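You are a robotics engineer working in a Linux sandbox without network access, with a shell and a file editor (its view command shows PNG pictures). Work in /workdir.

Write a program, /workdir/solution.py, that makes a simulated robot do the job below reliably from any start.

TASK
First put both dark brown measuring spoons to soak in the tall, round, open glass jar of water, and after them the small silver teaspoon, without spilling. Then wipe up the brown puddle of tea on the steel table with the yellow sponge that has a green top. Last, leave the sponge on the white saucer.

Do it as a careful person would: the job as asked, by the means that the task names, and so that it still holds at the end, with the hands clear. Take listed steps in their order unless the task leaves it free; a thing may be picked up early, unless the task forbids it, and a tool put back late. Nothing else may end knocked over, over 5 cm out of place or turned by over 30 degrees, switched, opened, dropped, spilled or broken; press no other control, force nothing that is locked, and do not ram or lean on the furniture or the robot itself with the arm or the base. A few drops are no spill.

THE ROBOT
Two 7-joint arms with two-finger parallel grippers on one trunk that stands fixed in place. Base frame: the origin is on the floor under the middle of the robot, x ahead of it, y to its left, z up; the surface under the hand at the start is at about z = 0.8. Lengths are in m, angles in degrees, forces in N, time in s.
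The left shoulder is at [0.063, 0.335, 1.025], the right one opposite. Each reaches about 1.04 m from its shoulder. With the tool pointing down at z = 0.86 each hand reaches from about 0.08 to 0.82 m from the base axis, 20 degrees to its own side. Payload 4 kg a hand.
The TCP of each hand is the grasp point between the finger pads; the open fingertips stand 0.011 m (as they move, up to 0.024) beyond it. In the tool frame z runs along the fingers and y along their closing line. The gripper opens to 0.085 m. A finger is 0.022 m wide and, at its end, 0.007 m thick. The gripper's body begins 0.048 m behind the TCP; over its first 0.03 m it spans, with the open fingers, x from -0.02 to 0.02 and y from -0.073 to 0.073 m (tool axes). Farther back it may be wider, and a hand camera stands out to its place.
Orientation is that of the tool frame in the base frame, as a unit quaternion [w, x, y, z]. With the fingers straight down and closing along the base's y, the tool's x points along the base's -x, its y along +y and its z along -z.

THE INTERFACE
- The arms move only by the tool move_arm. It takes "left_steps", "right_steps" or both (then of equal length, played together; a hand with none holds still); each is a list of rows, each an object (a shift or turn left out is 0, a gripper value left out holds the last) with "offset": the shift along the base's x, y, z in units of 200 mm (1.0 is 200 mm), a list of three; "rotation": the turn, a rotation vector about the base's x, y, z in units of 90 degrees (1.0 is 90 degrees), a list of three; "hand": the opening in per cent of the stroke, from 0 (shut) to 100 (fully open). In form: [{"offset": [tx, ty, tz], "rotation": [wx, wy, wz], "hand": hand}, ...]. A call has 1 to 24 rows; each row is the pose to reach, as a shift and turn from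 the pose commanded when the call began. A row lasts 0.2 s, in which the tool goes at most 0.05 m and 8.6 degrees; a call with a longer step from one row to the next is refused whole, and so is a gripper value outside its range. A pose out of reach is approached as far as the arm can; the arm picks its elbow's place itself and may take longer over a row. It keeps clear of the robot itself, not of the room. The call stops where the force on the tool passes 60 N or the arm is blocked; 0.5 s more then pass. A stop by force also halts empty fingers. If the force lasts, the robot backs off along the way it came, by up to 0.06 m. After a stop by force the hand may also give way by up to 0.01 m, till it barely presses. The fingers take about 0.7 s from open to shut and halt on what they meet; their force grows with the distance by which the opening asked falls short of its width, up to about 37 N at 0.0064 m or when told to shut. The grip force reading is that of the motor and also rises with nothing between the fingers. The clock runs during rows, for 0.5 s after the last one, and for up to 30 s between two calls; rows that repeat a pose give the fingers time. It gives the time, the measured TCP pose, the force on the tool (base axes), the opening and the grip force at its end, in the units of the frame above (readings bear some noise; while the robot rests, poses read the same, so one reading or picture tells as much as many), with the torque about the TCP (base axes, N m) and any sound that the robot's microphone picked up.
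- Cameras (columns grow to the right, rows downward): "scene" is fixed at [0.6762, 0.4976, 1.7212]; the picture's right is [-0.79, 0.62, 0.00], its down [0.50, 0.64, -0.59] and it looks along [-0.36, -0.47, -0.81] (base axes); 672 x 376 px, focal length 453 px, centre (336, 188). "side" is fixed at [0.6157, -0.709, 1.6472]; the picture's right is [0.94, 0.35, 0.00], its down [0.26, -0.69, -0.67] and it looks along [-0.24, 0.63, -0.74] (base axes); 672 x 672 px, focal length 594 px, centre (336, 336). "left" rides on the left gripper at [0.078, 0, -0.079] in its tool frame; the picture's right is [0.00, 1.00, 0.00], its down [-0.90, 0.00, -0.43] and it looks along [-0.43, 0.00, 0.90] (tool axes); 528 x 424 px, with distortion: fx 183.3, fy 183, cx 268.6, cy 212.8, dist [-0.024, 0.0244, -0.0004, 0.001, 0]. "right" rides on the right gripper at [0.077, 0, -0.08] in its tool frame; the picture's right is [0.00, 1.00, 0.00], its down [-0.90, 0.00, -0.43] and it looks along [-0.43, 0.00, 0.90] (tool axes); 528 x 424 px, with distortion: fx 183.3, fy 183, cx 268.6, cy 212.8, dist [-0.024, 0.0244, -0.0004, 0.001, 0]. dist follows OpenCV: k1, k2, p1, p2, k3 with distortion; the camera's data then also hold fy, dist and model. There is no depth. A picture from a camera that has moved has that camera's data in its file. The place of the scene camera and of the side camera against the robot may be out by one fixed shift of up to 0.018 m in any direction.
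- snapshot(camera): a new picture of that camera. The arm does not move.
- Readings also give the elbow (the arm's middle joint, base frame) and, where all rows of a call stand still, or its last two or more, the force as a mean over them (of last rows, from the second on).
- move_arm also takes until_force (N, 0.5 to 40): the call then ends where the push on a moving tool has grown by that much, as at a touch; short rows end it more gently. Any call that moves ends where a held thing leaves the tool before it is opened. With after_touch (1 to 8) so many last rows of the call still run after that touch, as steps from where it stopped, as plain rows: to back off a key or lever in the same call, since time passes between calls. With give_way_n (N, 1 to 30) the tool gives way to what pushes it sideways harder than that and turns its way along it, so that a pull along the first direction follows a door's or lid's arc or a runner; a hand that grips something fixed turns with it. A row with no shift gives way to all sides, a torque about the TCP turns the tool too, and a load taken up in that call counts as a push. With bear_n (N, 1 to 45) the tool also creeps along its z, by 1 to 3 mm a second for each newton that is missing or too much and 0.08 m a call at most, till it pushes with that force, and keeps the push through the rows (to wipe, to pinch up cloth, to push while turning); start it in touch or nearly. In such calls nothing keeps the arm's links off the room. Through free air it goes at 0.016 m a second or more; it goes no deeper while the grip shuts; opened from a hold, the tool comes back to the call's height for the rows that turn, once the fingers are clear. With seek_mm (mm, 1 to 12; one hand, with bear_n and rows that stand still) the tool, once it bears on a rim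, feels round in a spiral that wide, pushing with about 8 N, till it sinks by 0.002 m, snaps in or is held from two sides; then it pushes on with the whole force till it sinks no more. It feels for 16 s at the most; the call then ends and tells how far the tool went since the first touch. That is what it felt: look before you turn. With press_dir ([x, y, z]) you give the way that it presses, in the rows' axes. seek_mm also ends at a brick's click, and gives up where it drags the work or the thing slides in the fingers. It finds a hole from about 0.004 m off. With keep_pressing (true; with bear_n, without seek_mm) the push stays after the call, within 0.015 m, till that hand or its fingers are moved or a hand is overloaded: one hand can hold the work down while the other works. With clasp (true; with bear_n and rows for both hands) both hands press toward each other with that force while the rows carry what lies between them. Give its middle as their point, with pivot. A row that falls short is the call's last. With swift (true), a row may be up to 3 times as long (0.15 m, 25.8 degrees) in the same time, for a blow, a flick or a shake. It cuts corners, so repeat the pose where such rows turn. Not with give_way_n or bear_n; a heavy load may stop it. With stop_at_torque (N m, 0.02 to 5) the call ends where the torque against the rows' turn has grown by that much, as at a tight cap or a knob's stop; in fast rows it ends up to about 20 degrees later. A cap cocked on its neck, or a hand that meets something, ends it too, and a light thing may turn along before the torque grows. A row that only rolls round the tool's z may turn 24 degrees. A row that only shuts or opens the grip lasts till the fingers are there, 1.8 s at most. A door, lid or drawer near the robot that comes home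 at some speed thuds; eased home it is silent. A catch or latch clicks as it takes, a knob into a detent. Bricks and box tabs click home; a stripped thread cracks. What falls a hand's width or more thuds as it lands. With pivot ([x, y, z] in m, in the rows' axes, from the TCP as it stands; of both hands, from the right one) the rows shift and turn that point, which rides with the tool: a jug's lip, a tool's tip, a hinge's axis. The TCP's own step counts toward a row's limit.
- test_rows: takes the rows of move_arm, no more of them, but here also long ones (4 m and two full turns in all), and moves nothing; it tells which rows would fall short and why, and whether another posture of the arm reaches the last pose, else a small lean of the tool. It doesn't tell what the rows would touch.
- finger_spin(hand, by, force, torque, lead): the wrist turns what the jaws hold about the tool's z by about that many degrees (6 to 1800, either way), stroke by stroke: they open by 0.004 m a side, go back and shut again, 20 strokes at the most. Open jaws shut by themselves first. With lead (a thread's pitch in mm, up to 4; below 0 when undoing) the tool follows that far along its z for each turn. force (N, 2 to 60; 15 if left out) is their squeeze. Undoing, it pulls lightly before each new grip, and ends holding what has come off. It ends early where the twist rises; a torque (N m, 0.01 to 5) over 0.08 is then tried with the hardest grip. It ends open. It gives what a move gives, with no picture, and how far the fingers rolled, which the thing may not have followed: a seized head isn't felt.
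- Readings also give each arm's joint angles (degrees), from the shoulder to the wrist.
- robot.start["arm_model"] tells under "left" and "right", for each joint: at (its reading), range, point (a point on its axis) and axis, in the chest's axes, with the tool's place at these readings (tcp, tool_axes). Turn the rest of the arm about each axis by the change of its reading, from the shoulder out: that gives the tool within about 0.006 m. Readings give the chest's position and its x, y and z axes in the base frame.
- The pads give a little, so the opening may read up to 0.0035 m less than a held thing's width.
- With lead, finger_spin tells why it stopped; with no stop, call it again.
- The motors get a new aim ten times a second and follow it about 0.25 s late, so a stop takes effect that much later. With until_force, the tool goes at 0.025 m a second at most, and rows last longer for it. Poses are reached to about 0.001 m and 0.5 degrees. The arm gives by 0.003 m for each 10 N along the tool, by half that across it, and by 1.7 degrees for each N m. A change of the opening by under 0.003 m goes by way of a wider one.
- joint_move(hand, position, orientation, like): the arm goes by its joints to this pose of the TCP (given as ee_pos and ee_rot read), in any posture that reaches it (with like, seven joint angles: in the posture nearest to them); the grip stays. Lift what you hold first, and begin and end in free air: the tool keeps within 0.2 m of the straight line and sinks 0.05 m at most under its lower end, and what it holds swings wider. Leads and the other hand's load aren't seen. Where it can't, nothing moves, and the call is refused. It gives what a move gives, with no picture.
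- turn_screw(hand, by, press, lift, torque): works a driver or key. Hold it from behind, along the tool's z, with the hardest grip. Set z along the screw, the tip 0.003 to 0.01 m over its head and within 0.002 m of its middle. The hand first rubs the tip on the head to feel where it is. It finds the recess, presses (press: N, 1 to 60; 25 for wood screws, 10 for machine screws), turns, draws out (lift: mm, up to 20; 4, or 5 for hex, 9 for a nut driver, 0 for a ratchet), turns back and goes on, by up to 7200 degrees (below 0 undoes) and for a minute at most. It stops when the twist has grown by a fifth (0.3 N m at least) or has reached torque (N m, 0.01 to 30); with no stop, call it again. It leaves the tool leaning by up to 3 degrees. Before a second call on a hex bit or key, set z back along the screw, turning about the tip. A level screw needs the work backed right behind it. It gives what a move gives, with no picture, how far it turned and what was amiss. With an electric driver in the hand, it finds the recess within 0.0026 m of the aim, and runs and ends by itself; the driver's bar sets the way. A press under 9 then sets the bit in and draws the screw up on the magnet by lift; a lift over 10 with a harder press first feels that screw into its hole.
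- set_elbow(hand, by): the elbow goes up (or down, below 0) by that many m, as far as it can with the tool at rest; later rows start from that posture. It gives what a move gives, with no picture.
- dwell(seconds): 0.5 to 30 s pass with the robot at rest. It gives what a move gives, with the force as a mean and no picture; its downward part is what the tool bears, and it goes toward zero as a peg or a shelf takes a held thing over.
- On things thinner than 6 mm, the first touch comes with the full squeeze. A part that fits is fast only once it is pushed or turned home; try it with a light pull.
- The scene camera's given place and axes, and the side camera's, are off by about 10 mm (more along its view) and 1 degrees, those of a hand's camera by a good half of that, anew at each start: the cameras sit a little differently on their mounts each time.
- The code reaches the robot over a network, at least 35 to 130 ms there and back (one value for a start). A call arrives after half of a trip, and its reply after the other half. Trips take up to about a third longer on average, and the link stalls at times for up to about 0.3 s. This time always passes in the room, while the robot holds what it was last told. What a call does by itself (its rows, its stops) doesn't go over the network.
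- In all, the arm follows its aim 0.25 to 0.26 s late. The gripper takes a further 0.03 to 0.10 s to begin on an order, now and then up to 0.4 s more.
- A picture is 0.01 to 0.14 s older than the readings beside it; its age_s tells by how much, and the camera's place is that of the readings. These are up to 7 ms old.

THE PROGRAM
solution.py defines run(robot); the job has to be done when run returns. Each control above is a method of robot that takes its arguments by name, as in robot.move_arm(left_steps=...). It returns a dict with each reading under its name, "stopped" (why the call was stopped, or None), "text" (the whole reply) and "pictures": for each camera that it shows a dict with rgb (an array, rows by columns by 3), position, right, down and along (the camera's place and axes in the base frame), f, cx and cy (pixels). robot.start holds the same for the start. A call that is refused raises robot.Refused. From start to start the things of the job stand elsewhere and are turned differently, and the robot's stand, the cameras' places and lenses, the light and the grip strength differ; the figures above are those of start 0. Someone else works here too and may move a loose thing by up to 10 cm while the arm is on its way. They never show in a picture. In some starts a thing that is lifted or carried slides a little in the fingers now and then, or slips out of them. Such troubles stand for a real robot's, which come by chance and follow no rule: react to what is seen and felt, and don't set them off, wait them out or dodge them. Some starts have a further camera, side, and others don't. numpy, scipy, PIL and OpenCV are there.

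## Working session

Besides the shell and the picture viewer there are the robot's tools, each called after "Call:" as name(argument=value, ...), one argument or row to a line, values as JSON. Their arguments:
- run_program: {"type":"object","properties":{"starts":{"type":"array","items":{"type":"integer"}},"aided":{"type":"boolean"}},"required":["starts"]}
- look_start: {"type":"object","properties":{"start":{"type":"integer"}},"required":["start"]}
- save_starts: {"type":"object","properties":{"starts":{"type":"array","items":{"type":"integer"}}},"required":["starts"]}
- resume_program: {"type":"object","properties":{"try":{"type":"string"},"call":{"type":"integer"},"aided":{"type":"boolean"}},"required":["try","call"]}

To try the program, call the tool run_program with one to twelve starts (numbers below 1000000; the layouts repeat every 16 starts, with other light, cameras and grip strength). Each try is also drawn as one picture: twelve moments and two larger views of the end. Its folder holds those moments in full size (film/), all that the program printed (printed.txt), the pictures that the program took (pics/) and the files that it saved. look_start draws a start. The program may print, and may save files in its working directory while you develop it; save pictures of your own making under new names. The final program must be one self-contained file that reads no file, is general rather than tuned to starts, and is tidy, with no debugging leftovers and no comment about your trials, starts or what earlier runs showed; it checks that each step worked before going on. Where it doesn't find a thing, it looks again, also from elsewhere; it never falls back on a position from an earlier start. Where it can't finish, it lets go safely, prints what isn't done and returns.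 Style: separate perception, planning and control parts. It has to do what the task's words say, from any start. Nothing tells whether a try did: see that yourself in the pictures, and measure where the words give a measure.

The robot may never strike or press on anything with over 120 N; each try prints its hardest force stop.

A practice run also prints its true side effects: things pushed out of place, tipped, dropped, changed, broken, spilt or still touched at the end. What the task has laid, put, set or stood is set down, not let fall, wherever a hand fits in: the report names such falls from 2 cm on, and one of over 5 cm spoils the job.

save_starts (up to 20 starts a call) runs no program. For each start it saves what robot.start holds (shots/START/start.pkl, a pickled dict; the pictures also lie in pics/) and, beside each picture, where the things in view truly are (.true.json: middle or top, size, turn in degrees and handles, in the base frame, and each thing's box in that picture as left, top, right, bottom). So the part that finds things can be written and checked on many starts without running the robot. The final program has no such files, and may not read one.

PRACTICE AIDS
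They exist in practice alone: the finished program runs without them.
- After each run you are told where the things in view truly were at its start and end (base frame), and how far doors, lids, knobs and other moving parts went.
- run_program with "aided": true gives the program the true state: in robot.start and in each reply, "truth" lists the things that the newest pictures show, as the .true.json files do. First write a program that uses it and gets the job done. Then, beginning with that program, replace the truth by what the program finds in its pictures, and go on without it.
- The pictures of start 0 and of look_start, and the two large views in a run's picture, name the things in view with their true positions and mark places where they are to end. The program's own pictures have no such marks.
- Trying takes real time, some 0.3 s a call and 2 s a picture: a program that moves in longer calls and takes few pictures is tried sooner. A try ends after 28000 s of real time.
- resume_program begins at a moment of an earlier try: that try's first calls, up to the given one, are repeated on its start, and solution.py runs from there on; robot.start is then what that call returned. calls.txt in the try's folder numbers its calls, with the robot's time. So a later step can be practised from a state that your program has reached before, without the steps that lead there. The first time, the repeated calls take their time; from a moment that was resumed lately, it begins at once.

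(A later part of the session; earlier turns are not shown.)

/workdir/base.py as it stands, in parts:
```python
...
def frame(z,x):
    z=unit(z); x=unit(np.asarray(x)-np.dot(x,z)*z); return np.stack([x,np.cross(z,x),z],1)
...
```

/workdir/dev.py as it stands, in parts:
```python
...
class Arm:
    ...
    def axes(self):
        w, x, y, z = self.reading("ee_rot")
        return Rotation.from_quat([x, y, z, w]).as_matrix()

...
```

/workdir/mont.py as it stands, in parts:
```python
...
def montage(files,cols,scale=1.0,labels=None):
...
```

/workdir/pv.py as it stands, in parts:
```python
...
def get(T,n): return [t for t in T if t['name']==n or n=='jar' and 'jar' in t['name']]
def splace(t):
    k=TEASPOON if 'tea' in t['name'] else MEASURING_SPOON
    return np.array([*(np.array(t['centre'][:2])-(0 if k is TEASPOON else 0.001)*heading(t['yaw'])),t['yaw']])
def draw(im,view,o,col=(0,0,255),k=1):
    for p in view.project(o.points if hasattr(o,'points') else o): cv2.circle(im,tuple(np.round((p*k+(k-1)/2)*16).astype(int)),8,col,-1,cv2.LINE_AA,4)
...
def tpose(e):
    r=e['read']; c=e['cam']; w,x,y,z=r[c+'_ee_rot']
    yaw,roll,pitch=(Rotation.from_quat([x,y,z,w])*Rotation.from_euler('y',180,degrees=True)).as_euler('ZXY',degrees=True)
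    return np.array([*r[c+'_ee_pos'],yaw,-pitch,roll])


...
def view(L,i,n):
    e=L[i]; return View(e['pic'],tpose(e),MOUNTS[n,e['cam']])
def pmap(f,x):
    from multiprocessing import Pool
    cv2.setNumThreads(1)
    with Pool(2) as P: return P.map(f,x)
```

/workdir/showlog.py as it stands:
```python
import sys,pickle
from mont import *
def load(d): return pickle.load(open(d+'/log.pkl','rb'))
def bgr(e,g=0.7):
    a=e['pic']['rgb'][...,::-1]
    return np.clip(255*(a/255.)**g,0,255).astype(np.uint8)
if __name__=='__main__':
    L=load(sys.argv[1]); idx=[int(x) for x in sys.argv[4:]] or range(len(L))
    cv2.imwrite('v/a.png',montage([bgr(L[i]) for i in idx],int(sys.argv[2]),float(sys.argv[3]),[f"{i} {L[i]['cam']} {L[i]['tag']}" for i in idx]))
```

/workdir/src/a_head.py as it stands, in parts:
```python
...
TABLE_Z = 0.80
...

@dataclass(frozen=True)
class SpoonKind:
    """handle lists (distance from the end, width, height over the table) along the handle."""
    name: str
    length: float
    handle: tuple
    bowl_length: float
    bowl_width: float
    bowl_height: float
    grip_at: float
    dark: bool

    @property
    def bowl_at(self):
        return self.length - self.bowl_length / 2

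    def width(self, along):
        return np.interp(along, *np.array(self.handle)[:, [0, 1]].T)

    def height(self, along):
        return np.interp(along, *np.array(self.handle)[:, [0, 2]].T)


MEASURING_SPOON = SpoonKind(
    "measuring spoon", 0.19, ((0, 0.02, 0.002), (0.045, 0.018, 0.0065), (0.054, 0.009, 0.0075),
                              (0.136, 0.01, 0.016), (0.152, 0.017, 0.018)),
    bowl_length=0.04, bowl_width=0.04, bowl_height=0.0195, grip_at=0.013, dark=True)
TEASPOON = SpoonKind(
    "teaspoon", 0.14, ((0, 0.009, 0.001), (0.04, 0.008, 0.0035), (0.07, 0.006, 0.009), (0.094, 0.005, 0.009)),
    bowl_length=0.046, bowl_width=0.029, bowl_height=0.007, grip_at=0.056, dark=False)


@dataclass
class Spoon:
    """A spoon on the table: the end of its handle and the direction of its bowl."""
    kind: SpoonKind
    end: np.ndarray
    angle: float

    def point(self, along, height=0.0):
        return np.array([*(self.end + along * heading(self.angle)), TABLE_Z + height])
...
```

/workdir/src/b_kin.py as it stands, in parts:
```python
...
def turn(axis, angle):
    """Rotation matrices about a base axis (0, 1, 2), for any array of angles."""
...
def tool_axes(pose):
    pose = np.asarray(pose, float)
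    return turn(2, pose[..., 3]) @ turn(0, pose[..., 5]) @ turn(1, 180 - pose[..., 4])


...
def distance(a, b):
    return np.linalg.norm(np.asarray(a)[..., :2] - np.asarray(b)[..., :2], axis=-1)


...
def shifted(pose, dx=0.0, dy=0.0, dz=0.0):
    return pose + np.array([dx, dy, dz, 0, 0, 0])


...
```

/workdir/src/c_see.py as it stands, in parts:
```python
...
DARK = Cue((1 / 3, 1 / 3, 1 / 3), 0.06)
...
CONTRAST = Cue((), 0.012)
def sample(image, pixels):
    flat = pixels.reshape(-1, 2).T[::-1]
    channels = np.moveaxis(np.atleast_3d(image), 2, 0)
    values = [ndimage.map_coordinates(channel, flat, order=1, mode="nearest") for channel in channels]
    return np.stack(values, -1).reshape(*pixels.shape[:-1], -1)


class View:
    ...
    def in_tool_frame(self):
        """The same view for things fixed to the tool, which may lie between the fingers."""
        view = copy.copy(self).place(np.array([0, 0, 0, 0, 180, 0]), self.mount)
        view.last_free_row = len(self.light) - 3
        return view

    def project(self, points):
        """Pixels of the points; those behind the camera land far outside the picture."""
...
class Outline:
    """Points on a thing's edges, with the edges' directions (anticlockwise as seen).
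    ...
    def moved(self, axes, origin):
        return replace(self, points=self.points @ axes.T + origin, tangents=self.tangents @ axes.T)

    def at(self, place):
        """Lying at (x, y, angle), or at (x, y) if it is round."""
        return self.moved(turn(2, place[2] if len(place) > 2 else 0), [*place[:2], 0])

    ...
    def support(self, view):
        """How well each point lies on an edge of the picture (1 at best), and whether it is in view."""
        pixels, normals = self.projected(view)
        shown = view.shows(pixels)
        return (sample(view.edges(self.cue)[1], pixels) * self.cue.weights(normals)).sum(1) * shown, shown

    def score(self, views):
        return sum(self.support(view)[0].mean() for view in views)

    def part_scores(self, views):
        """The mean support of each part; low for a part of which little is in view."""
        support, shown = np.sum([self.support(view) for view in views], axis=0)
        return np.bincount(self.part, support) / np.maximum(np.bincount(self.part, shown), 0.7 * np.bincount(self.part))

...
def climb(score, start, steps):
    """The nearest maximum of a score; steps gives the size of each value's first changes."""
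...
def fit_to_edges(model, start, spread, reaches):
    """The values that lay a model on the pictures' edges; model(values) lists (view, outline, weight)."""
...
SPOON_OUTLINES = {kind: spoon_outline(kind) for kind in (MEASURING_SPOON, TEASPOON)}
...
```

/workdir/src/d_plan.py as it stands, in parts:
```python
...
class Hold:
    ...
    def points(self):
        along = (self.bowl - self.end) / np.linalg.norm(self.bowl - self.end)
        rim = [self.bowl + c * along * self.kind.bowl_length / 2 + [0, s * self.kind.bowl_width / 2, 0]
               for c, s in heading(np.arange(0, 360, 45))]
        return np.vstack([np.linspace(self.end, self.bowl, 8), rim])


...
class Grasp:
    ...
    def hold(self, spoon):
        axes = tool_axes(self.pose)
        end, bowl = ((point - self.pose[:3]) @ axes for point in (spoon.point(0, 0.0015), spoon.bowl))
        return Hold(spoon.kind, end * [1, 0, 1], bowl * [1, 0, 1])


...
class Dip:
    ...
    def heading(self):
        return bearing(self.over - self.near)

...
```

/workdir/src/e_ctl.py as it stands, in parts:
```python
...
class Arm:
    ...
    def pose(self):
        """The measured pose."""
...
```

View /workdir/v/a.png

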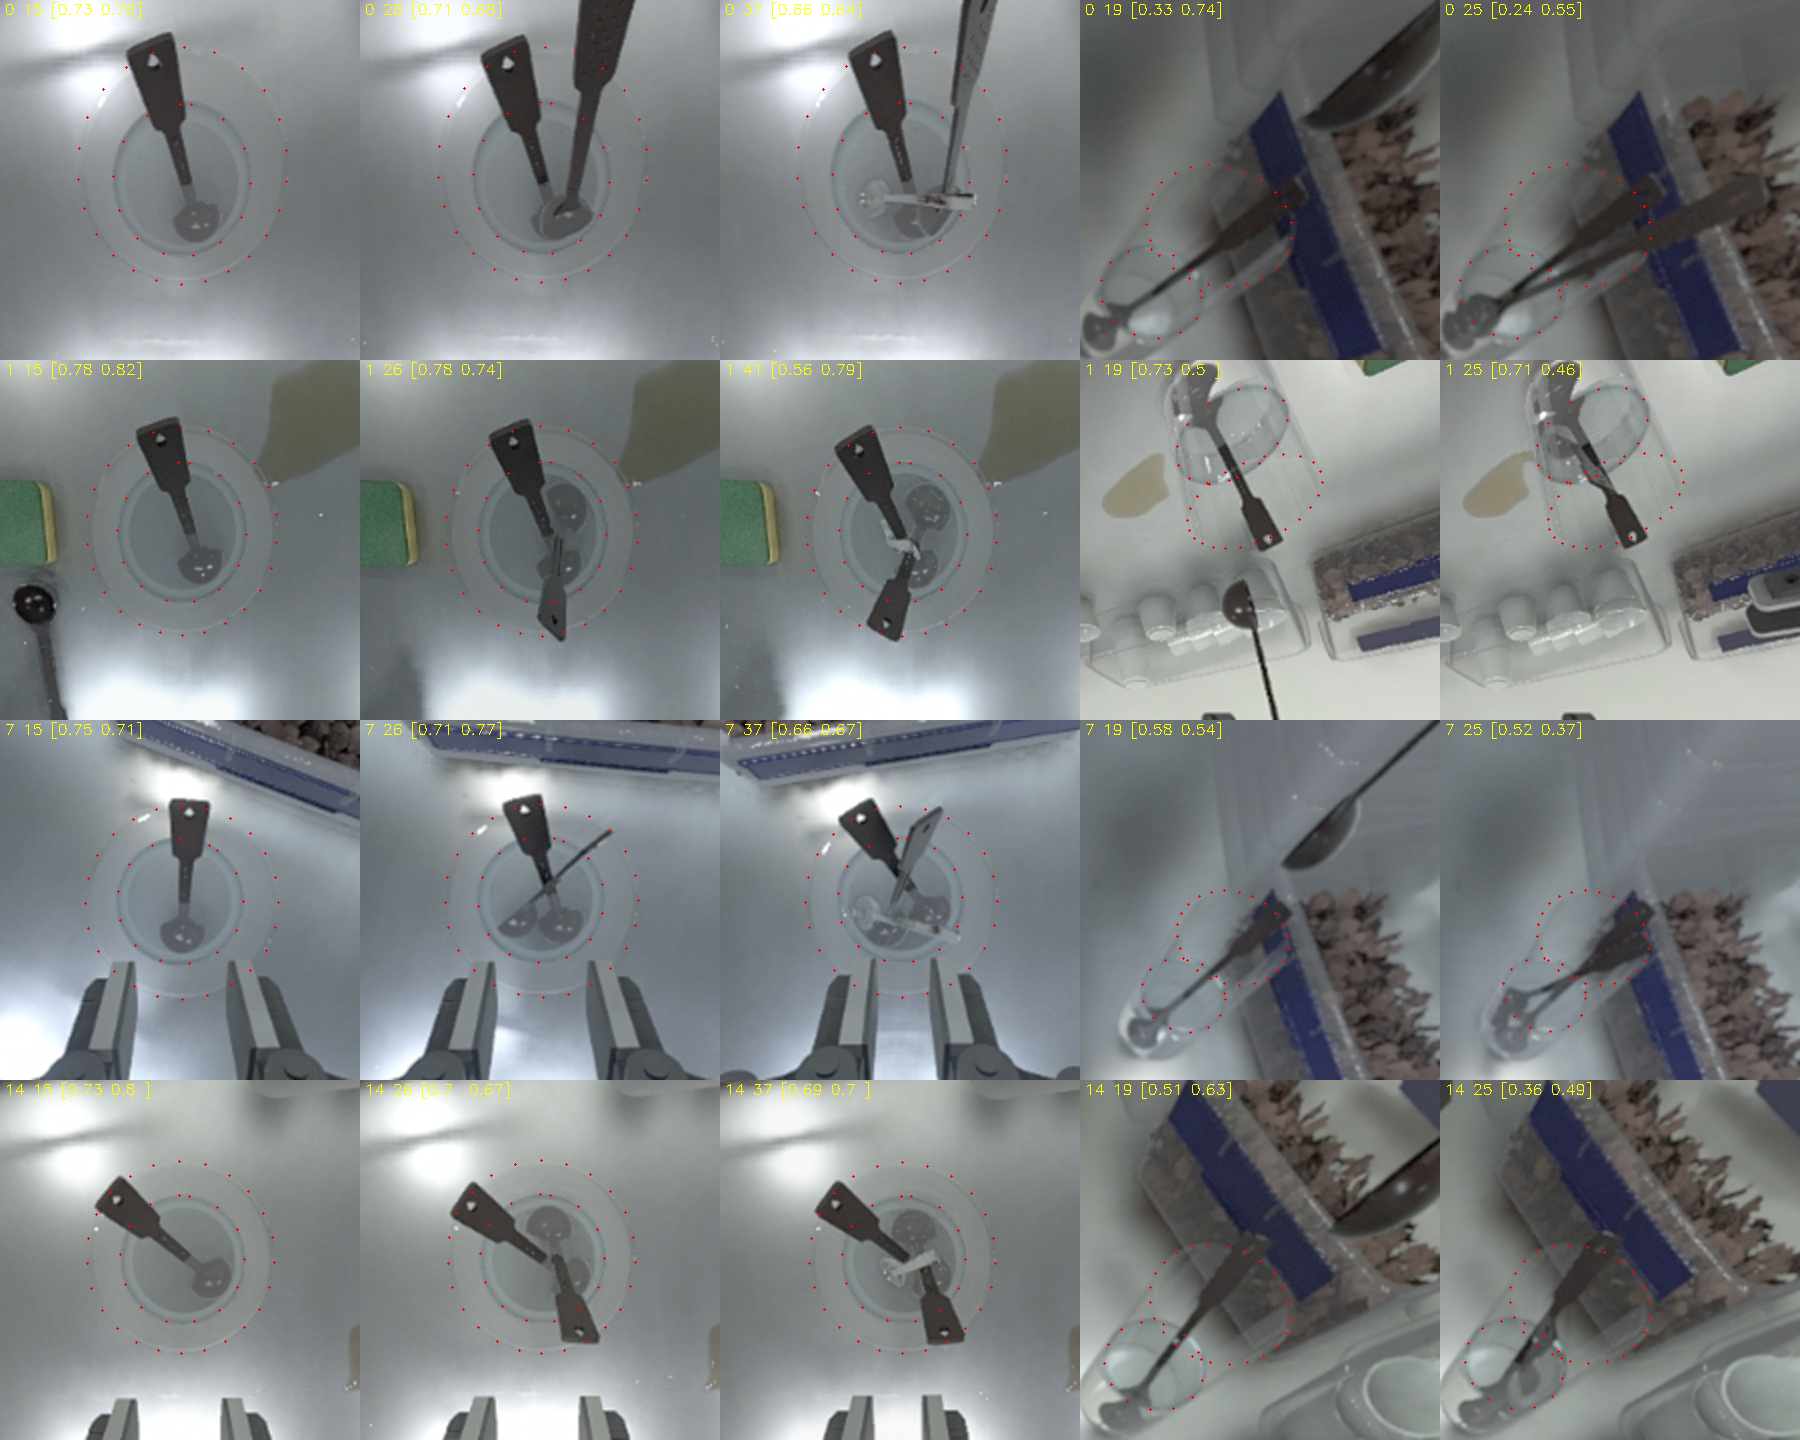

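```bash
cd /workdir && cat > /tmp/t.py <<'E'
exec(open('pv.py').read())
ims=[]
for n in(0,1,14):
    L=load(f'runs/008_start{n}'); ti=[i for i,e in enumerate(L) if e['tag']=='touch']
    for i in(ti[0],ti[-1]):
        kind=MEASURING_SPOON if i==ti[0] else TEASPOON; o=SPOON_OUTLINES[kind]
        v=view(L,i,n); p=v.tool_pose; t=min(get(L[i]['truth'],kind.name),key=lambda t:distance(t['centre'],p)); pl=splace(t)
        v.last_free_row=260; q=climb(lambda q:o.at(q).score([v]),pl,[0.002,0.002,1]); print(n,kind.name,((q-pl)*[1000,1000,1]).round(1),o.at(q).part_scores([v]))
        im=bgr(L[i],0.6); draw(im,v,o.at(q)); ims.append(im[:330,130:410])
        A=tool_axes(p); h=o.at(q).moved(A.T,-(p[:3]+[0,0,0.0012])@A)
        for j in(i+1,[k for k in range(i,len(L)) if L[k]['tag']=='over'][0]):
            im=bgr(L[j],0.6); draw(im,view(L,j,n).in_tool_frame(),h); ims.append(im[:330,130:410])
cv2.imwrite('v/a.png',montage(ims,6,1.15))
E
python /tmp/t.py; grep inhand runs/008_start1/dbg.txt | head -4;  grep inhand runs/008_start14/dbg.txt | head -4
```

```text
0 measuring spoon [-0.5 -0.3  0.3] [0.813 0.   ]
0 teaspoon [ 1.3  1.5 -0.1] [0.647 0.799]
1 measuring spoon [ 1.  -0.5  0.6] [0.739 0.   ]
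1 teaspoon [-1.1  0.2  0.2] [0.765 0.85 ]
14 measuring spoon [2.3 0.8 0.1] [0.818 0.   ]
14 teaspoon [-0.8  0.4  0.9] [0.688 0.842]
inhand [0.0802 0.0002 0.0214] 6 [180.1145   0.1145  -0.1147]
inhand [0.0775 0.0002 0.0249] 84 [275.0726  86.8259  -3.0148]
inhand [ 0.077  -0.0003  0.0257] 84 [275.1843  86.9376  -3.0167]
inhand [ 0.0796 -0.0002  0.021 ] 6 [179.885   -0.2294   0.229 ]
inhand [ 0.0805 -0.      0.0208] 6 [180.       0.1146   0.    ]
inhand [0.0773 0.0002 0.0285] 86 [299.8473  86.9015  -3.3873]
inhand [0.0769 0.0005 0.0266] 84 [299.9589  86.7073  -3.2135]
inhand [0.0807 0.0006 0.0224] 6 [180.2293  -0.1148  -0.1144]
```

View /workdir/v/a.png

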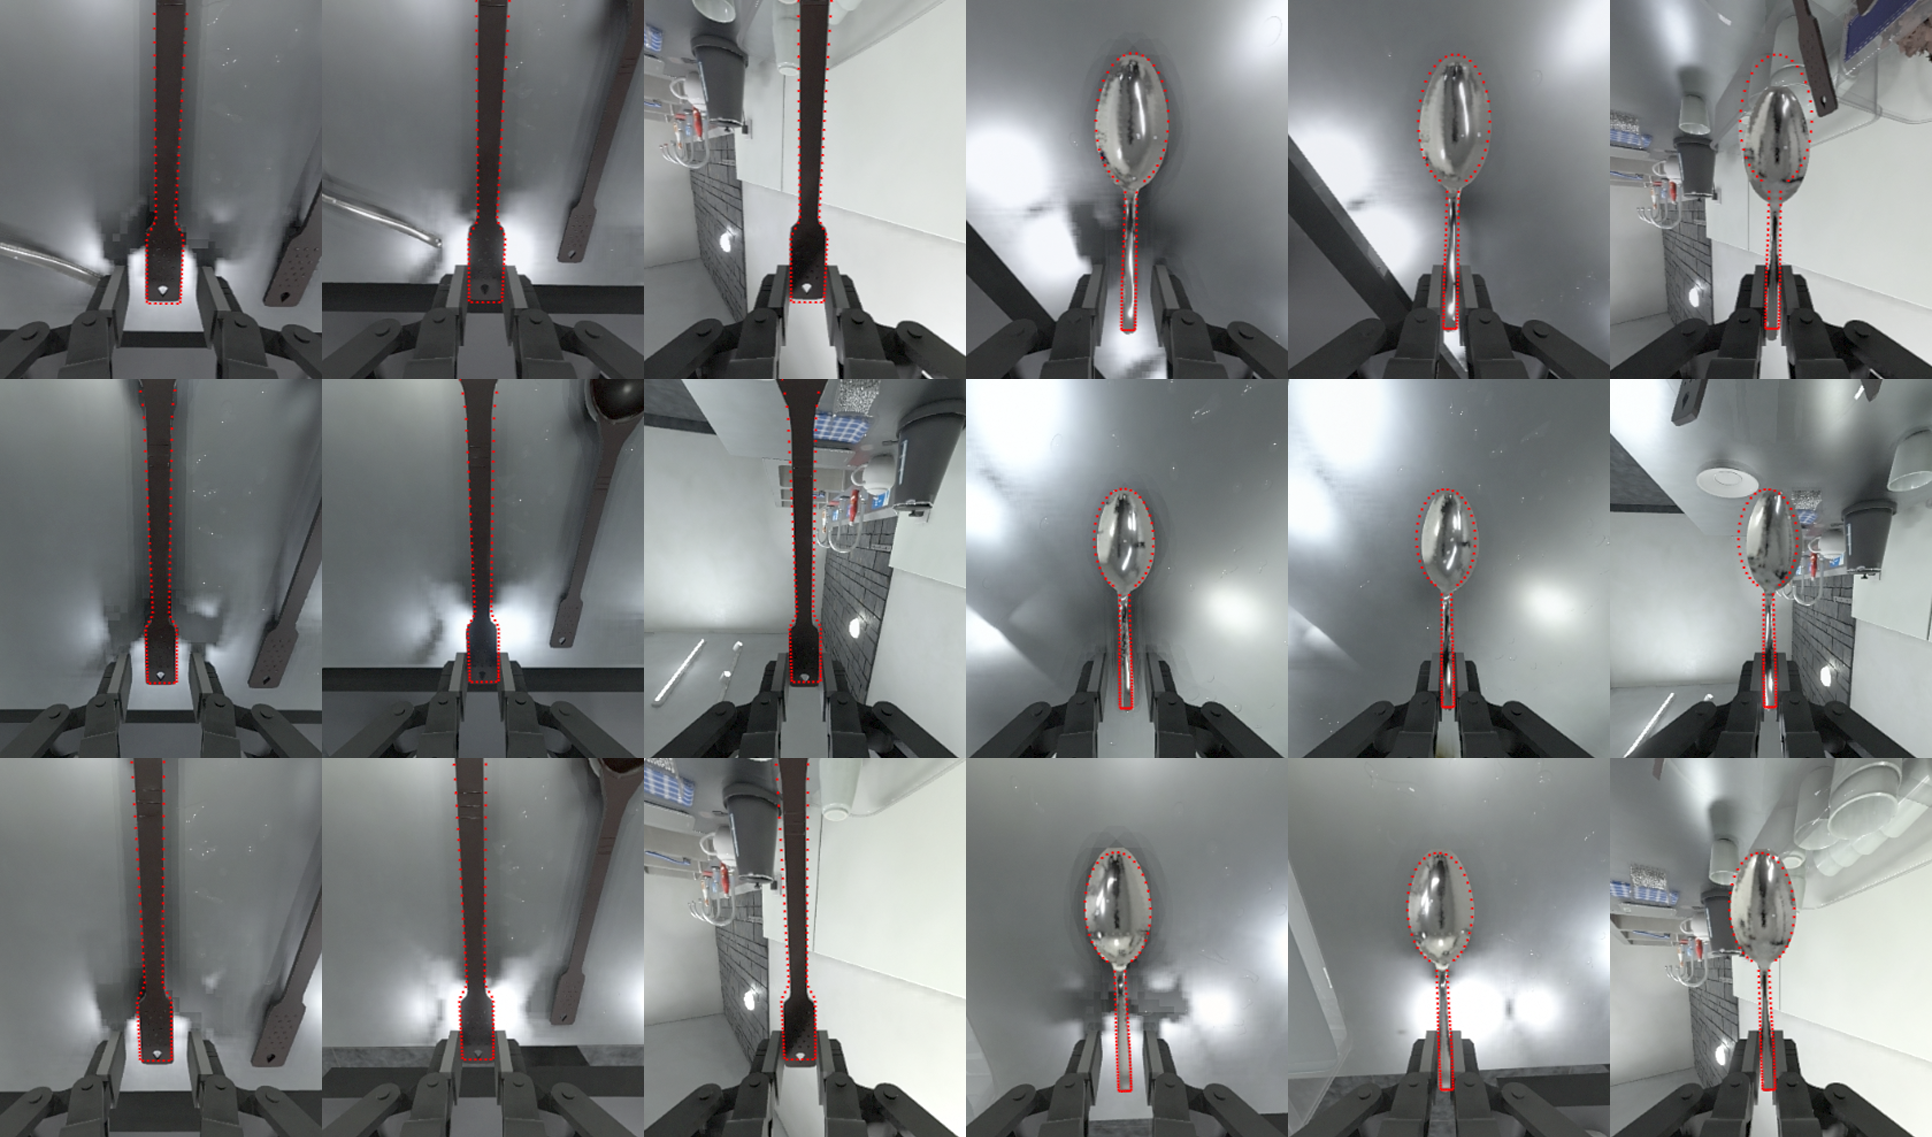

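```bash
cd /workdir && python - <<'E'
s=open('src/a_head.py').read()
s=s[:s.index('@dataclass\nclass Spoon:')]+'''@dataclass
class Spoon:
    """A spoon on the table: its middle and the direction of its bowl."""
    kind: SpoonKind
    middle: np.ndarray
    angle: float

    @property
    def place(self):
        return np.array([*self.middle, self.angle])

    def point(self, along, height=0.0):
        """A point of its middle line, measured from the end of the handle."""
        return np.array([*(self.middle + (along - self.kind.length / 2) * heading(self.angle)), TABLE_Z + height])

    @property
    def end(self):
        return self.point(0, self.kind.height(0))

    @property
    def bowl(self):
        return self.point(self.kind.bowl_at, self.kind.bowl_height)


@dataclass
class Hold:
    """A spoon in the fingers; axes and origin take a spoon that lies along x at (0, 0) to the tool frame."""
    kind: SpoonKind
    axes: np.ndarray
    origin: np.ndarray

    @classmethod
    def taken(cls, spoon, pose):
        to_tool = tool_axes(pose).T
        return cls(spoon.kind, to_tool @ turn(2, spoon.angle), to_tool @ ([*spoon.middle, 0] - pose[:3]))

    def slipped(self, pivot, dx, dz=0.0, twist=0.0, dy=0.0):
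        pinch, turned = np.array([0, 0, 0.021]), turn(1, pivot) @ turn(2, twist)
        return Hold(self.kind, turned @ self.axes, turned @ (self.origin - pinch) + pinch + [dx, dy, dz])

    def in_tool(self, points):
        return points @ self.axes.T + self.origin

    @property
    def end(self):
        return self.in_tool(Spoon(self.kind, np.zeros(2), 0).end)

    @property
    def bowl(self):
        return self.in_tool(Spoon(self.kind, np.zeros(2), 0).bowl)

    @property
    def angle(self):
        """From the fingers' direction toward the camera's side."""
        x, _, z = self.bowl - self.end
        return np.degrees(np.arctan2(x, z))


@dataclass
class Sponge:
    middle: np.ndarray
    angle: float
'''
open('src/a_head.py','w').write(s)
E
cat > /tmp/t.py <<'E'
exec(open('pv.py').read())
def find_hold(view,hold,cue):
    view=view.in_tool_frame(); o=replace(SPOON_OUTLINES[hold.kind],cue=cue)
    def fit(slip):
        h=hold.slipped(*slip); s,shown=o.moved(h.axes,h.origin).support(view)
        return s.sum()/max(shown.sum(),70)-0.002*((np.array(slip)/[10,0.005,0.002,1.5,0.001])**2).sum()
    C=sorted(itertools.product(np.arange(-30,30,1.5),np.arange(-0.016,0.017,0.004),[0],[-1,0,1],[0]),key=fit)[-3:]
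    s=max((climb(fit,c,[1,0.002,0.001,0.5,0.0005]) for c in C),key=fit)
    return hold.slipped(*s),s,fit(s)
def one(n):
    L=load(f'runs/008_start{n}'); R=[]
    for i in [i for i,e in enumerate(L) if e['tag']=='touch']:
        p=tpose(L[i]); t=min([t for t in L[i]['truth'] if 'spoon' in t['name']],key=lambda t:distance(splace(t)[:2]-(0.08 if t['name'][0]=='m' else 0.03)*heading(t['yaw']),p)); kind=TEASPOON if t['name'][0]=='t' else MEASURING_SPOON
        pl=splace(t); h=Hold.taken(Spoon(kind,pl[:2],pl[2]),shifted(p,dz=0.0012)); h.origin[1]-=h.end[1]; c0=np.array([0.001,0,0.803] if kind.dark else [0,0,0.807])
        for j in(i+1,i+3):
            if L[j]['tag'] not in('held','over'): continue
            q=tpose(L[j]); T=get(L[j]['truth'],kind.name) or get(L[j-1]['truth'],kind.name)
            if not T: continue
            tc=(min(T,key=lambda t:np.linalg.norm(t['centre']-q[:3]))['centre']-q[:3])@tool_axes(q); r=f"{n} {kind.name[:4]} {L[j]['tag']} moved {((tc-h.in_tool(c0))*1000).round(0)}"
            for cue in(DARK,CONTRAST)[not kind.dark:]:
                g,s,f=find_hold(view(L,j,n),h,cue); r+=f" | err {((g.in_tool(c0)-tc)*1000).round(1)} {(s*[1,1000,1000,1,1000]).round(1)} {f:.2f}"
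            R.append(r)
    return '\n'.join(R)
print('\n'.join(pmap(one,(0,1,7,14))))
E
time OMP_NUM_THREADS=1 python /tmp/t.py
```

```text
0 meas held moved [ 1. -0.  1.] | err [12.8  0.3  4.4] [-1.4 13.8  3.1 -0.   0.1] 0.83 | err [-4.4  0.5 11.8] [-11.3  -2.   -3.4   0.2   0. ] 0.90
0 meas over moved [ 1. -0.  1.] | err [0.8 0.2 2.2] [-0.7  1.7  1.8 -0.2  0.2] 0.96 | err [ 0.8  0.2 -1.5] [ 2.1  1.7  2.   0.1 -0.2] 0.94
0 meas held moved [ 0.  0. -0.] | err [15.3 -0.3  4.5] [-3.  15.8  0.2 -0.2  0.5] 0.82 | err [ 0.2 -0.2  2.1] [-2.1  0.7 -1.   0.   0.2] 0.88
0 meas over moved [ 0. -0.  0.] | err [0.6 0.5 2.5] [-1.5  0.9  0.8  0.2 -0.1] 0.87 | err [0.2 0.9 8.9] [-4.6  0.8  2.9  1.1 -1. ] 0.86
0 teas held moved [0. 0. 0.] | err [-1.1 -0.3 -1.5] [ 2.6 -0.8 -0.2  0.6 -0.4] 0.75
0 teas over moved [-7.  0.  3.] | err [-0.6  0.2 -2.6] [-0.6 -8.  -0.2  0.7  0.3] 0.79
1 meas held moved [-0.  0.  1.] | err [ 0.8 -0.4  3.9] [-8.1  1.2 -7.  -0.5  0.4] 0.87 | err [ 0.5 -0.5  1.3] [-0.8  0.1  0.7 -0.2 -0.3] 0.89
1 meas over moved [-4. -0.  4.] | err [ 1.8 -0.1  0.6] [-3.7 -1.9 -0.3 -0.  -0.2] 0.95 | err [ 0.7 -0.2  4.8] [-5.1 -2.8  2.  -0.1 -0.3] 0.94
1 meas held moved [-1. -0. -0.] | err [1.4 0.7 9.5] [-10.8   2.   -6.    0.    0.6] 0.85 | err [1.5 0.4 4. ] [-2.2  0.7  0.6  0.5 -0.3] 0.90
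1 meas over moved [-7. -0. 12.] | err [0.4 0.5 1.2] [-8.4 -5.2  1.6  0.4 -0.2] 0.94 | err [0.1 0.2 2.3] [-8.8 -5.5  2.2  0.1  0. ] 0.92
1 teas held moved [ 0.  0. -0.] | err [-0.9 -0.2 -1. ] [ 1.5 -0.7 -0.4  1.  -0.5] 0.71
1 teas held moved [ 1.  0. -1.] | err [-0.9 -0.4 -0.4] [-1.2 -0.2 -1.6  1.1 -0.7] 0.77
1 teas over moved [ 1.  1. -0.] | err [-0.6 -0.5  1.4] [-3.3  0.  -0.2  1.3 -0.2] 0.63
7 meas held moved [-0. -0.  1.] | err [0.5 0.3 2.2] [-1.8  0.2  0.2 -0.3  0.3] 0.89 | err [0.5 0.3 2.2] [-0.7  0.2  1.7 -0.2  0.1] 0.91
7 meas over moved [-1. -0.  0.] | err [0.4 0.  3. ] [-1.2 -0.1  1.4 -0.1  0.1] 0.96 | err [ 0.6 -0.   2.2] [-0.2 -0.   2.1 -0.1 -0. ] 0.94
7 meas held moved [-0.  0.  0.] | err [2.3 0.2 0.7] [-0.3  1.9  0.6  0.1  0.3] 0.80 | err [0.7 0.2 3.1] [-1.8  0.3  0.9  0.3  0.1] 0.89
7 meas over moved [-0. -0. -0.] | err [-0.8  0.5  7.8] [-3.6 -0.9  2.7  0.7 -0.5] 0.84 | err [-1.3  0.3  6.6] [-1.8 -1.5  3.9  0.6 -0.6] 0.87
7 teas held moved [-0.  0.  0.] | err [ 0.3 -0.2 -1.9] [ 0.9  0.1 -1.4  0.5 -0. ] 0.76
7 teas over moved [ 0.  0. -0.] | err [-0.4  0.5 -0.1] [-0.6 -0.2 -0.9  0.4  0.7] 0.74
14 meas held moved [-1.  0.  0.] | err [ 0.5 -0.8  3.2] [-2.4 -0.3 -0.  -0.6  0.1] 0.88 | err [ 0.7 -0.9  6.4] [-4.6  0.1 -0.  -0.5 -0. ] 0.87
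14 meas over moved [-4.  0.  8.] | err [ 0.8 -0.6  4.6] [-7.9 -2.2  1.2 -0.1 -0.2] 0.93 | err [ 1.  -0.6  2.4] [-5.8 -2.3  1.9  0.1 -0.5] 0.91
14 meas held moved [-0.  0.  1.] | err [ 0.5 -0.7  2.6] [-2.   0.1  0.8 -0.3 -0.1] 0.91 | err [ 1.2 -0.7 -0.2] [-0.2  0.8  0.6  0.1 -0.6] 0.91
14 meas over moved [-3. -1.  9.] | err [0.6 0.  1.4] [-6.6 -1.5  1.4 -0.3 -0.4] 0.93 | err [ 0.8 -0.1  5.5] [-8.7 -0.9  2.4 -0.3 -0.6] 0.90
14 teas held moved [0. 0. 0.] | err [ 0.4  0.  -1.6] [-1.4  0.7 -2.3  0.2 -0. ] 0.73
14 teas over moved [-1. -0. -1.] | err [0.5 0.2 0.7] [-1.4 -0.1 -0.6  0.4 -0.1] 0.78
real	0m27.064s
user	0m49.351s
sys	0m0.449s
```

```bash
cd /workdir && cat > /tmp/t.py <<'E'
exec(open('pv.py').read())
for kind in(MEASURING_SPOON,TEASPOON):
  A=[]
  for n in(0,1,7,14):
    L=load(f'runs/008_start{n}')
    for i in [i for i,e in enumerate(L) if e['tag']=='touch']:
        p=tpose(L[i]); t=min([t for t in L[i]['truth'] if 'spoon' in t['name']],key=lambda t:distance(splace(t)[:2]-(0.08 if t['name'][0]=='m' else 0.03)*heading(t['yaw']),p))
        if t['name']!=kind.name: continue
        pl=splace(t); h=Hold.taken(Spoon(kind,pl[:2],pl[2]),shifted(p,dz=0.0012)); h.origin[1]-=h.end[1]
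        for j in((i+1,i+3) if n in(0,7) else (i+1,)):
            v=view(L,j,n).in_tool_frame(); S=np.arange(0.03,0.142,0.008) if kind.dark else np.arange(0.096,0.141,0.004); w=[]
            for s in S:
                ys=np.arange(-0.018,0.018,0.00005); z=0.8+(kind.height(s) if kind.dark else kind.bowl_height)
                px=v.project(h.in_tool(np.column_stack([0*ys+s-kind.length/2,ys,0*ys+z])))
                g=ndimage.gaussian_filter1d(sample(v.light.mean(2),px)[:,0],8,order=1); m=len(ys)//2; k=np.abs(np.abs(ys)-(kind.width(s)/2 if kind.dark else 0.0145*np.sqrt(max(1-((s-0.117)/0.023)**2,0.05))))<0.002
                if not kind.dark: g=np.abs(g)*np.sign(ys)
                g=g*k; w.append((ys[m+g[m:].argmax()]-ys[g[:m].argmin()])*1000 if px[:,1].min()>2 else np.nan)
            A.append(w)
            if kind.dark: print(n,L[j]['tag'],np.round(w,1))
  print(S,np.nanmedian(A,0).round(2))
E
time python -W ignore /tmp/t.py
```

```text
0 held [18.5 18.4 17.4  9.5  9.   9.1  9.1  9.1  9.   8.9  9.   8.8  nan  nan]
0 over [18.2 17.9 17.3  9.1  8.5  8.5  8.6  8.6  8.6  8.6  8.8  8.7  nan  nan]
0 held [18.6 18.4 17.2  9.1  9.1  9.2  9.1  9.   8.9  8.9  8.9  8.9  nan  nan]
0 over [18.3 18.1 17.   8.6  8.4  8.5  8.6  8.5  8.6  8.6  8.6  8.8  nan  nan]
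1 held [18.4 18.3 16.7  8.9  9.4  9.3  9.1  9.   9.2  9.2  9.   8.8  8.8  8.8]
1 held [18.6 18.  17.   9.   9.5  9.3  9.   9.1  9.   9.   9.1  8.9  8.6  8.8]
7 held [18.5 18.  16.7  8.8  9.1  9.2  9.1  9.1  9.2  9.   9.1  9.   8.8  nan]
7 over [18.4 17.8 16.5  8.5  8.6  8.7  8.7  8.7  8.7  8.6  8.6  8.8  8.7  nan]
7 held [18.6 18.2 16.7  9.   9.3  9.5  9.1  9.1  9.   9.   9.   8.9  8.9  nan]
7 over [18.4 18.1 16.6  8.5  8.7  8.7  8.7  8.6  8.5  8.6  8.7  8.8  8.7  nan]
14 held [19.1 18.  16.6  9.1  9.7  9.3  9.4  8.9  9.   9.   8.9  8.8  8.8  nan]
14 held [18.6 18.1 16.8  9.2  9.1  9.3  9.3  9.1  9.   9.   9.   8.9  8.7  nan]
[0.03  0.038 0.046 0.054 0.062 0.07  0.078 0.086 0.094 0.102 0.11  0.118 0.126 0.134] [18.45 18.1  16.75  8.95  9.1   9.2   9.05  8.98  8.95  8.93  8.93  8.8   8.73  8.78]
[0.096 0.1   0.104 0.108 0.112 0.116 0.12  0.124 0.128 0.132 0.136 0.14 ] [13.1  20.6  23.5  27.4  28.9  29.15 28.95 27.2  24.65 21.05 14.95  8.6 ]
real	0m2.634s
user	0m2.587s
sys	0m0.228s
```

```bash
cd /workdir && python - <<'E'
s=open('src/a_head.py').read()
a=s.index('    "measuring spoon", 0.19'); b=s.index('    bowl_length=0.04, bowl_width=0.04')
s=s[:a]+'''    "measuring spoon", 0.19, ((0, 0.02, 0.002), (0.046, 0.0175, 0.0066), (0.054, 0.0087, 0.0075),
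                              (0.136, 0.0087, 0.016), (0.152, 0.015, 0.018)),
'''+s[b:]
open('src/a_head.py','w').write(s)
s=open('/tmp/t.py').read()
E
cat > /tmp/t.py <<'E'
exec(open('pv.py').read())
def find_hold(view, hold):
    """The spoon as it now lies in the fingers, where it may have slid and pivoted; None if it isn't seen."""
    view, whole = view.in_tool_frame(), SPOON_OUTLINES[hold.kind]
    clear = whole.points[:, 0] + hold.kind.length / 2 > hold.kind.grip_at + 0.014
    part = Outline(whole.points[clear], whole.tangents[clear], whole.part[clear], whole.cue)

    def outline(slip):
        slipped = hold.slipped(*slip)
        return part.moved(slipped.axes, slipped.origin)

    def match(slip):
        support, shown = outline(slip).support(view)
        return support.sum() / max(shown.sum(), 50) - abs(slip[0]) / 400 - abs(slip[1]) * 4

    trials = itertools.product(np.arange(-36, 20, 2.0), np.arange(-0.018, 0.013, 0.002), [0], [-1, 0, 1], [0])
    slip = fit_to_edges(lambda slip: [(view, outline(slip), 2.0)], np.array(max(trials, key=match)),
                        np.array([10, 0.005, 0.0005, 2, 0.001]), (4, 3, 2))
    return hold.slipped(*slip),slip,match(slip)
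def one(n):
    L=load(f'runs/008_start{n}'); R=[]
    for i in [i for i,e in enumerate(L) if e['tag']=='touch']:
        p=tpose(L[i]); t=min([t for t in L[i]['truth'] if 'spoon' in t['name']],key=lambda t:distance(splace(t)[:2]-(0.08 if t['name'][0]=='m' else 0.03)*heading(t['yaw']),p)); kind=TEASPOON if t['name'][0]=='t' else MEASURING_SPOON
        pl=splace(t); h=Hold.taken(Spoon(kind,pl[:2],pl[2]),shifted(p,dz=0.0012)); h.origin[1]-=h.end[1]; c0=np.array([0.001,0,0.803] if kind.dark else [0,0,0.807])
        for j in(i+1,i+3):
            if L[j]['tag'] not in('held','over'): continue
            q=tpose(L[j]); T=get(L[j]['truth'],kind.name) or get(L[j-1]['truth'],kind.name)
            if not T: continue
            tc=(min(T,key=lambda t:np.linalg.norm(t['centre']-q[:3]))['centre']-q[:3])@tool_axes(q); r=f"{n} {kind.name[:4]} {L[j]['tag']} moved {((tc-h.in_tool(c0))*1000).round(0)}"
            g,s,f=find_hold(view(L,j,n),h); r+=f" | err {((g.in_tool(c0)-tc)*1000).round(1)} {(s*[1,1000,1000,1,1000]).round(1)} {f:.2f}"
            R.append(r)
    return '\n'.join(R)
print('\n'.join(pmap(one,(0,1,7,14))))
E
time OMP_NUM_THREADS=1 python /tmp/t.py
```

```text
0 meas held moved [ 1. -0.  1.] | err [-1.   0.2 -0.7] [ 0.  0. -0. -0. -0.] 0.97
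0 meas over moved [ 1. -0.  1.] | err [-0.9  0.2 -0.6] [-0. -0.  0. -0. -0.] 0.99
0 meas held moved [ 0.  0. -0.] | err [-0.5 -0.4  0.1] [ 0. -0. -0.  0.  0.] 0.97
0 meas over moved [ 0. -0.  0.] | err [-0.3  0.4 -0.3] [ 0. -0. -0.  0.  0.] 0.99
0 teas held moved [0. 0. 0.] | err [-0.2  1.3 -0.1] [ 0.3 -0.   0.  -0.5  1.7] 0.63
0 teas over moved [-7.  0.  3.] | err [-0.  -1.4 -0.6] [-4.  -7.5  0.   2.7 -2.4] 0.68
1 meas held moved [-0.  0.  1.] | err [ 0.3 -0.4 -3.4] [ 1.6 -0.1 -0.6 -0.2 -0.1] 0.96
1 meas over moved [-4. -0.  4.] | err [ 0.2  0.1 -1.2] [-2.7 -3.6 -0.7 -0.  -0. ] 0.94
1 meas held moved [-1. -0. -0.] | err [0.8 0.1 0.3] [-0. -0. -0.  0.  0.] 0.93
1 meas over moved [-7. -0. 12.] | err [-0.2  0.5 -1.6] [-7.9 -6.  -0.5  0.2  0.1] 0.91
1 teas held moved [ 0.  0. -0.] | err [-1.4  0.6 -0. ] [ 0.5 -1.2  0.2 -0.2  0.9] 0.64
1 teas held moved [ 1.  0. -1.] | err [-1.7  0.7  1.3] [-1.3 -1.   0.   0.5  0.7] 0.68
1 teas over moved [ 1.  1. -0.] | err [-1.5  0.2  1.3] [-2.6 -0.9  0.   1.7  0.2] 0.52
7 meas held moved [-0. -0.  1.] | err [ 0.3  0.5 -0.6] [ 0. -0. -0. -0. -0.] 0.96
7 meas over moved [-1. -0.  0.] | err [ 0.6  0.1 -0.1] [-0. -0. -0. -0. -0.] 0.99
7 meas held moved [-0.  0.  0.] | err [-0.  0. -3.] [ 1.5 -0.4 -0.5  0.2 -0. ] 0.97
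7 meas over moved [-0. -0. -0.] | err [0.3 0.  0.1] [ 0. -0. -0.  0.  0.] 0.99
7 teas held moved [-0.  0.  0.] | err [-0.2 -0.1 -1. ] [ 2.  -0.2  0.   0.4  0.2] 0.78
7 teas over moved [ 0.  0. -0.] | err [-1.1 -1.   0.7] [-0.3 -0.9  0.1  2.1 -1.7] 0.73
14 meas held moved [-1.  0.  0.] | err [-0.2 -0.7 -2. ] [ 1.  -0.9 -0.6 -0.3 -0.1] 0.96
14 meas over moved [-4.  0.  8.] | err [-0.9 -0.6  0. ] [-5.8 -4.2 -0.4 -0.2 -0.1] 0.95
14 meas held moved [-0.  0.  1.] | err [-0.2 -0.5 -3. ] [ 0.9 -0.6 -0.6 -0.2 -0. ] 0.97
14 meas over moved [-3. -1.  9.] | err [-0.8  0.1 -0. ] [-6.8 -2.9 -0.3 -0.5 -0.1] 0.96
14 teas held moved [0. 0. 0.] | err [-0.4 -0.  -0. ] [ 0. -0. -0.  0.  0.] 0.67
14 teas over moved [-1. -0. -1.] | err [0.5 0.  0.6] [ 0. -0. -0.  0.  0.] 0.77
real	0m12.253s
user	0m22.885s
sys	0m0.331s
```

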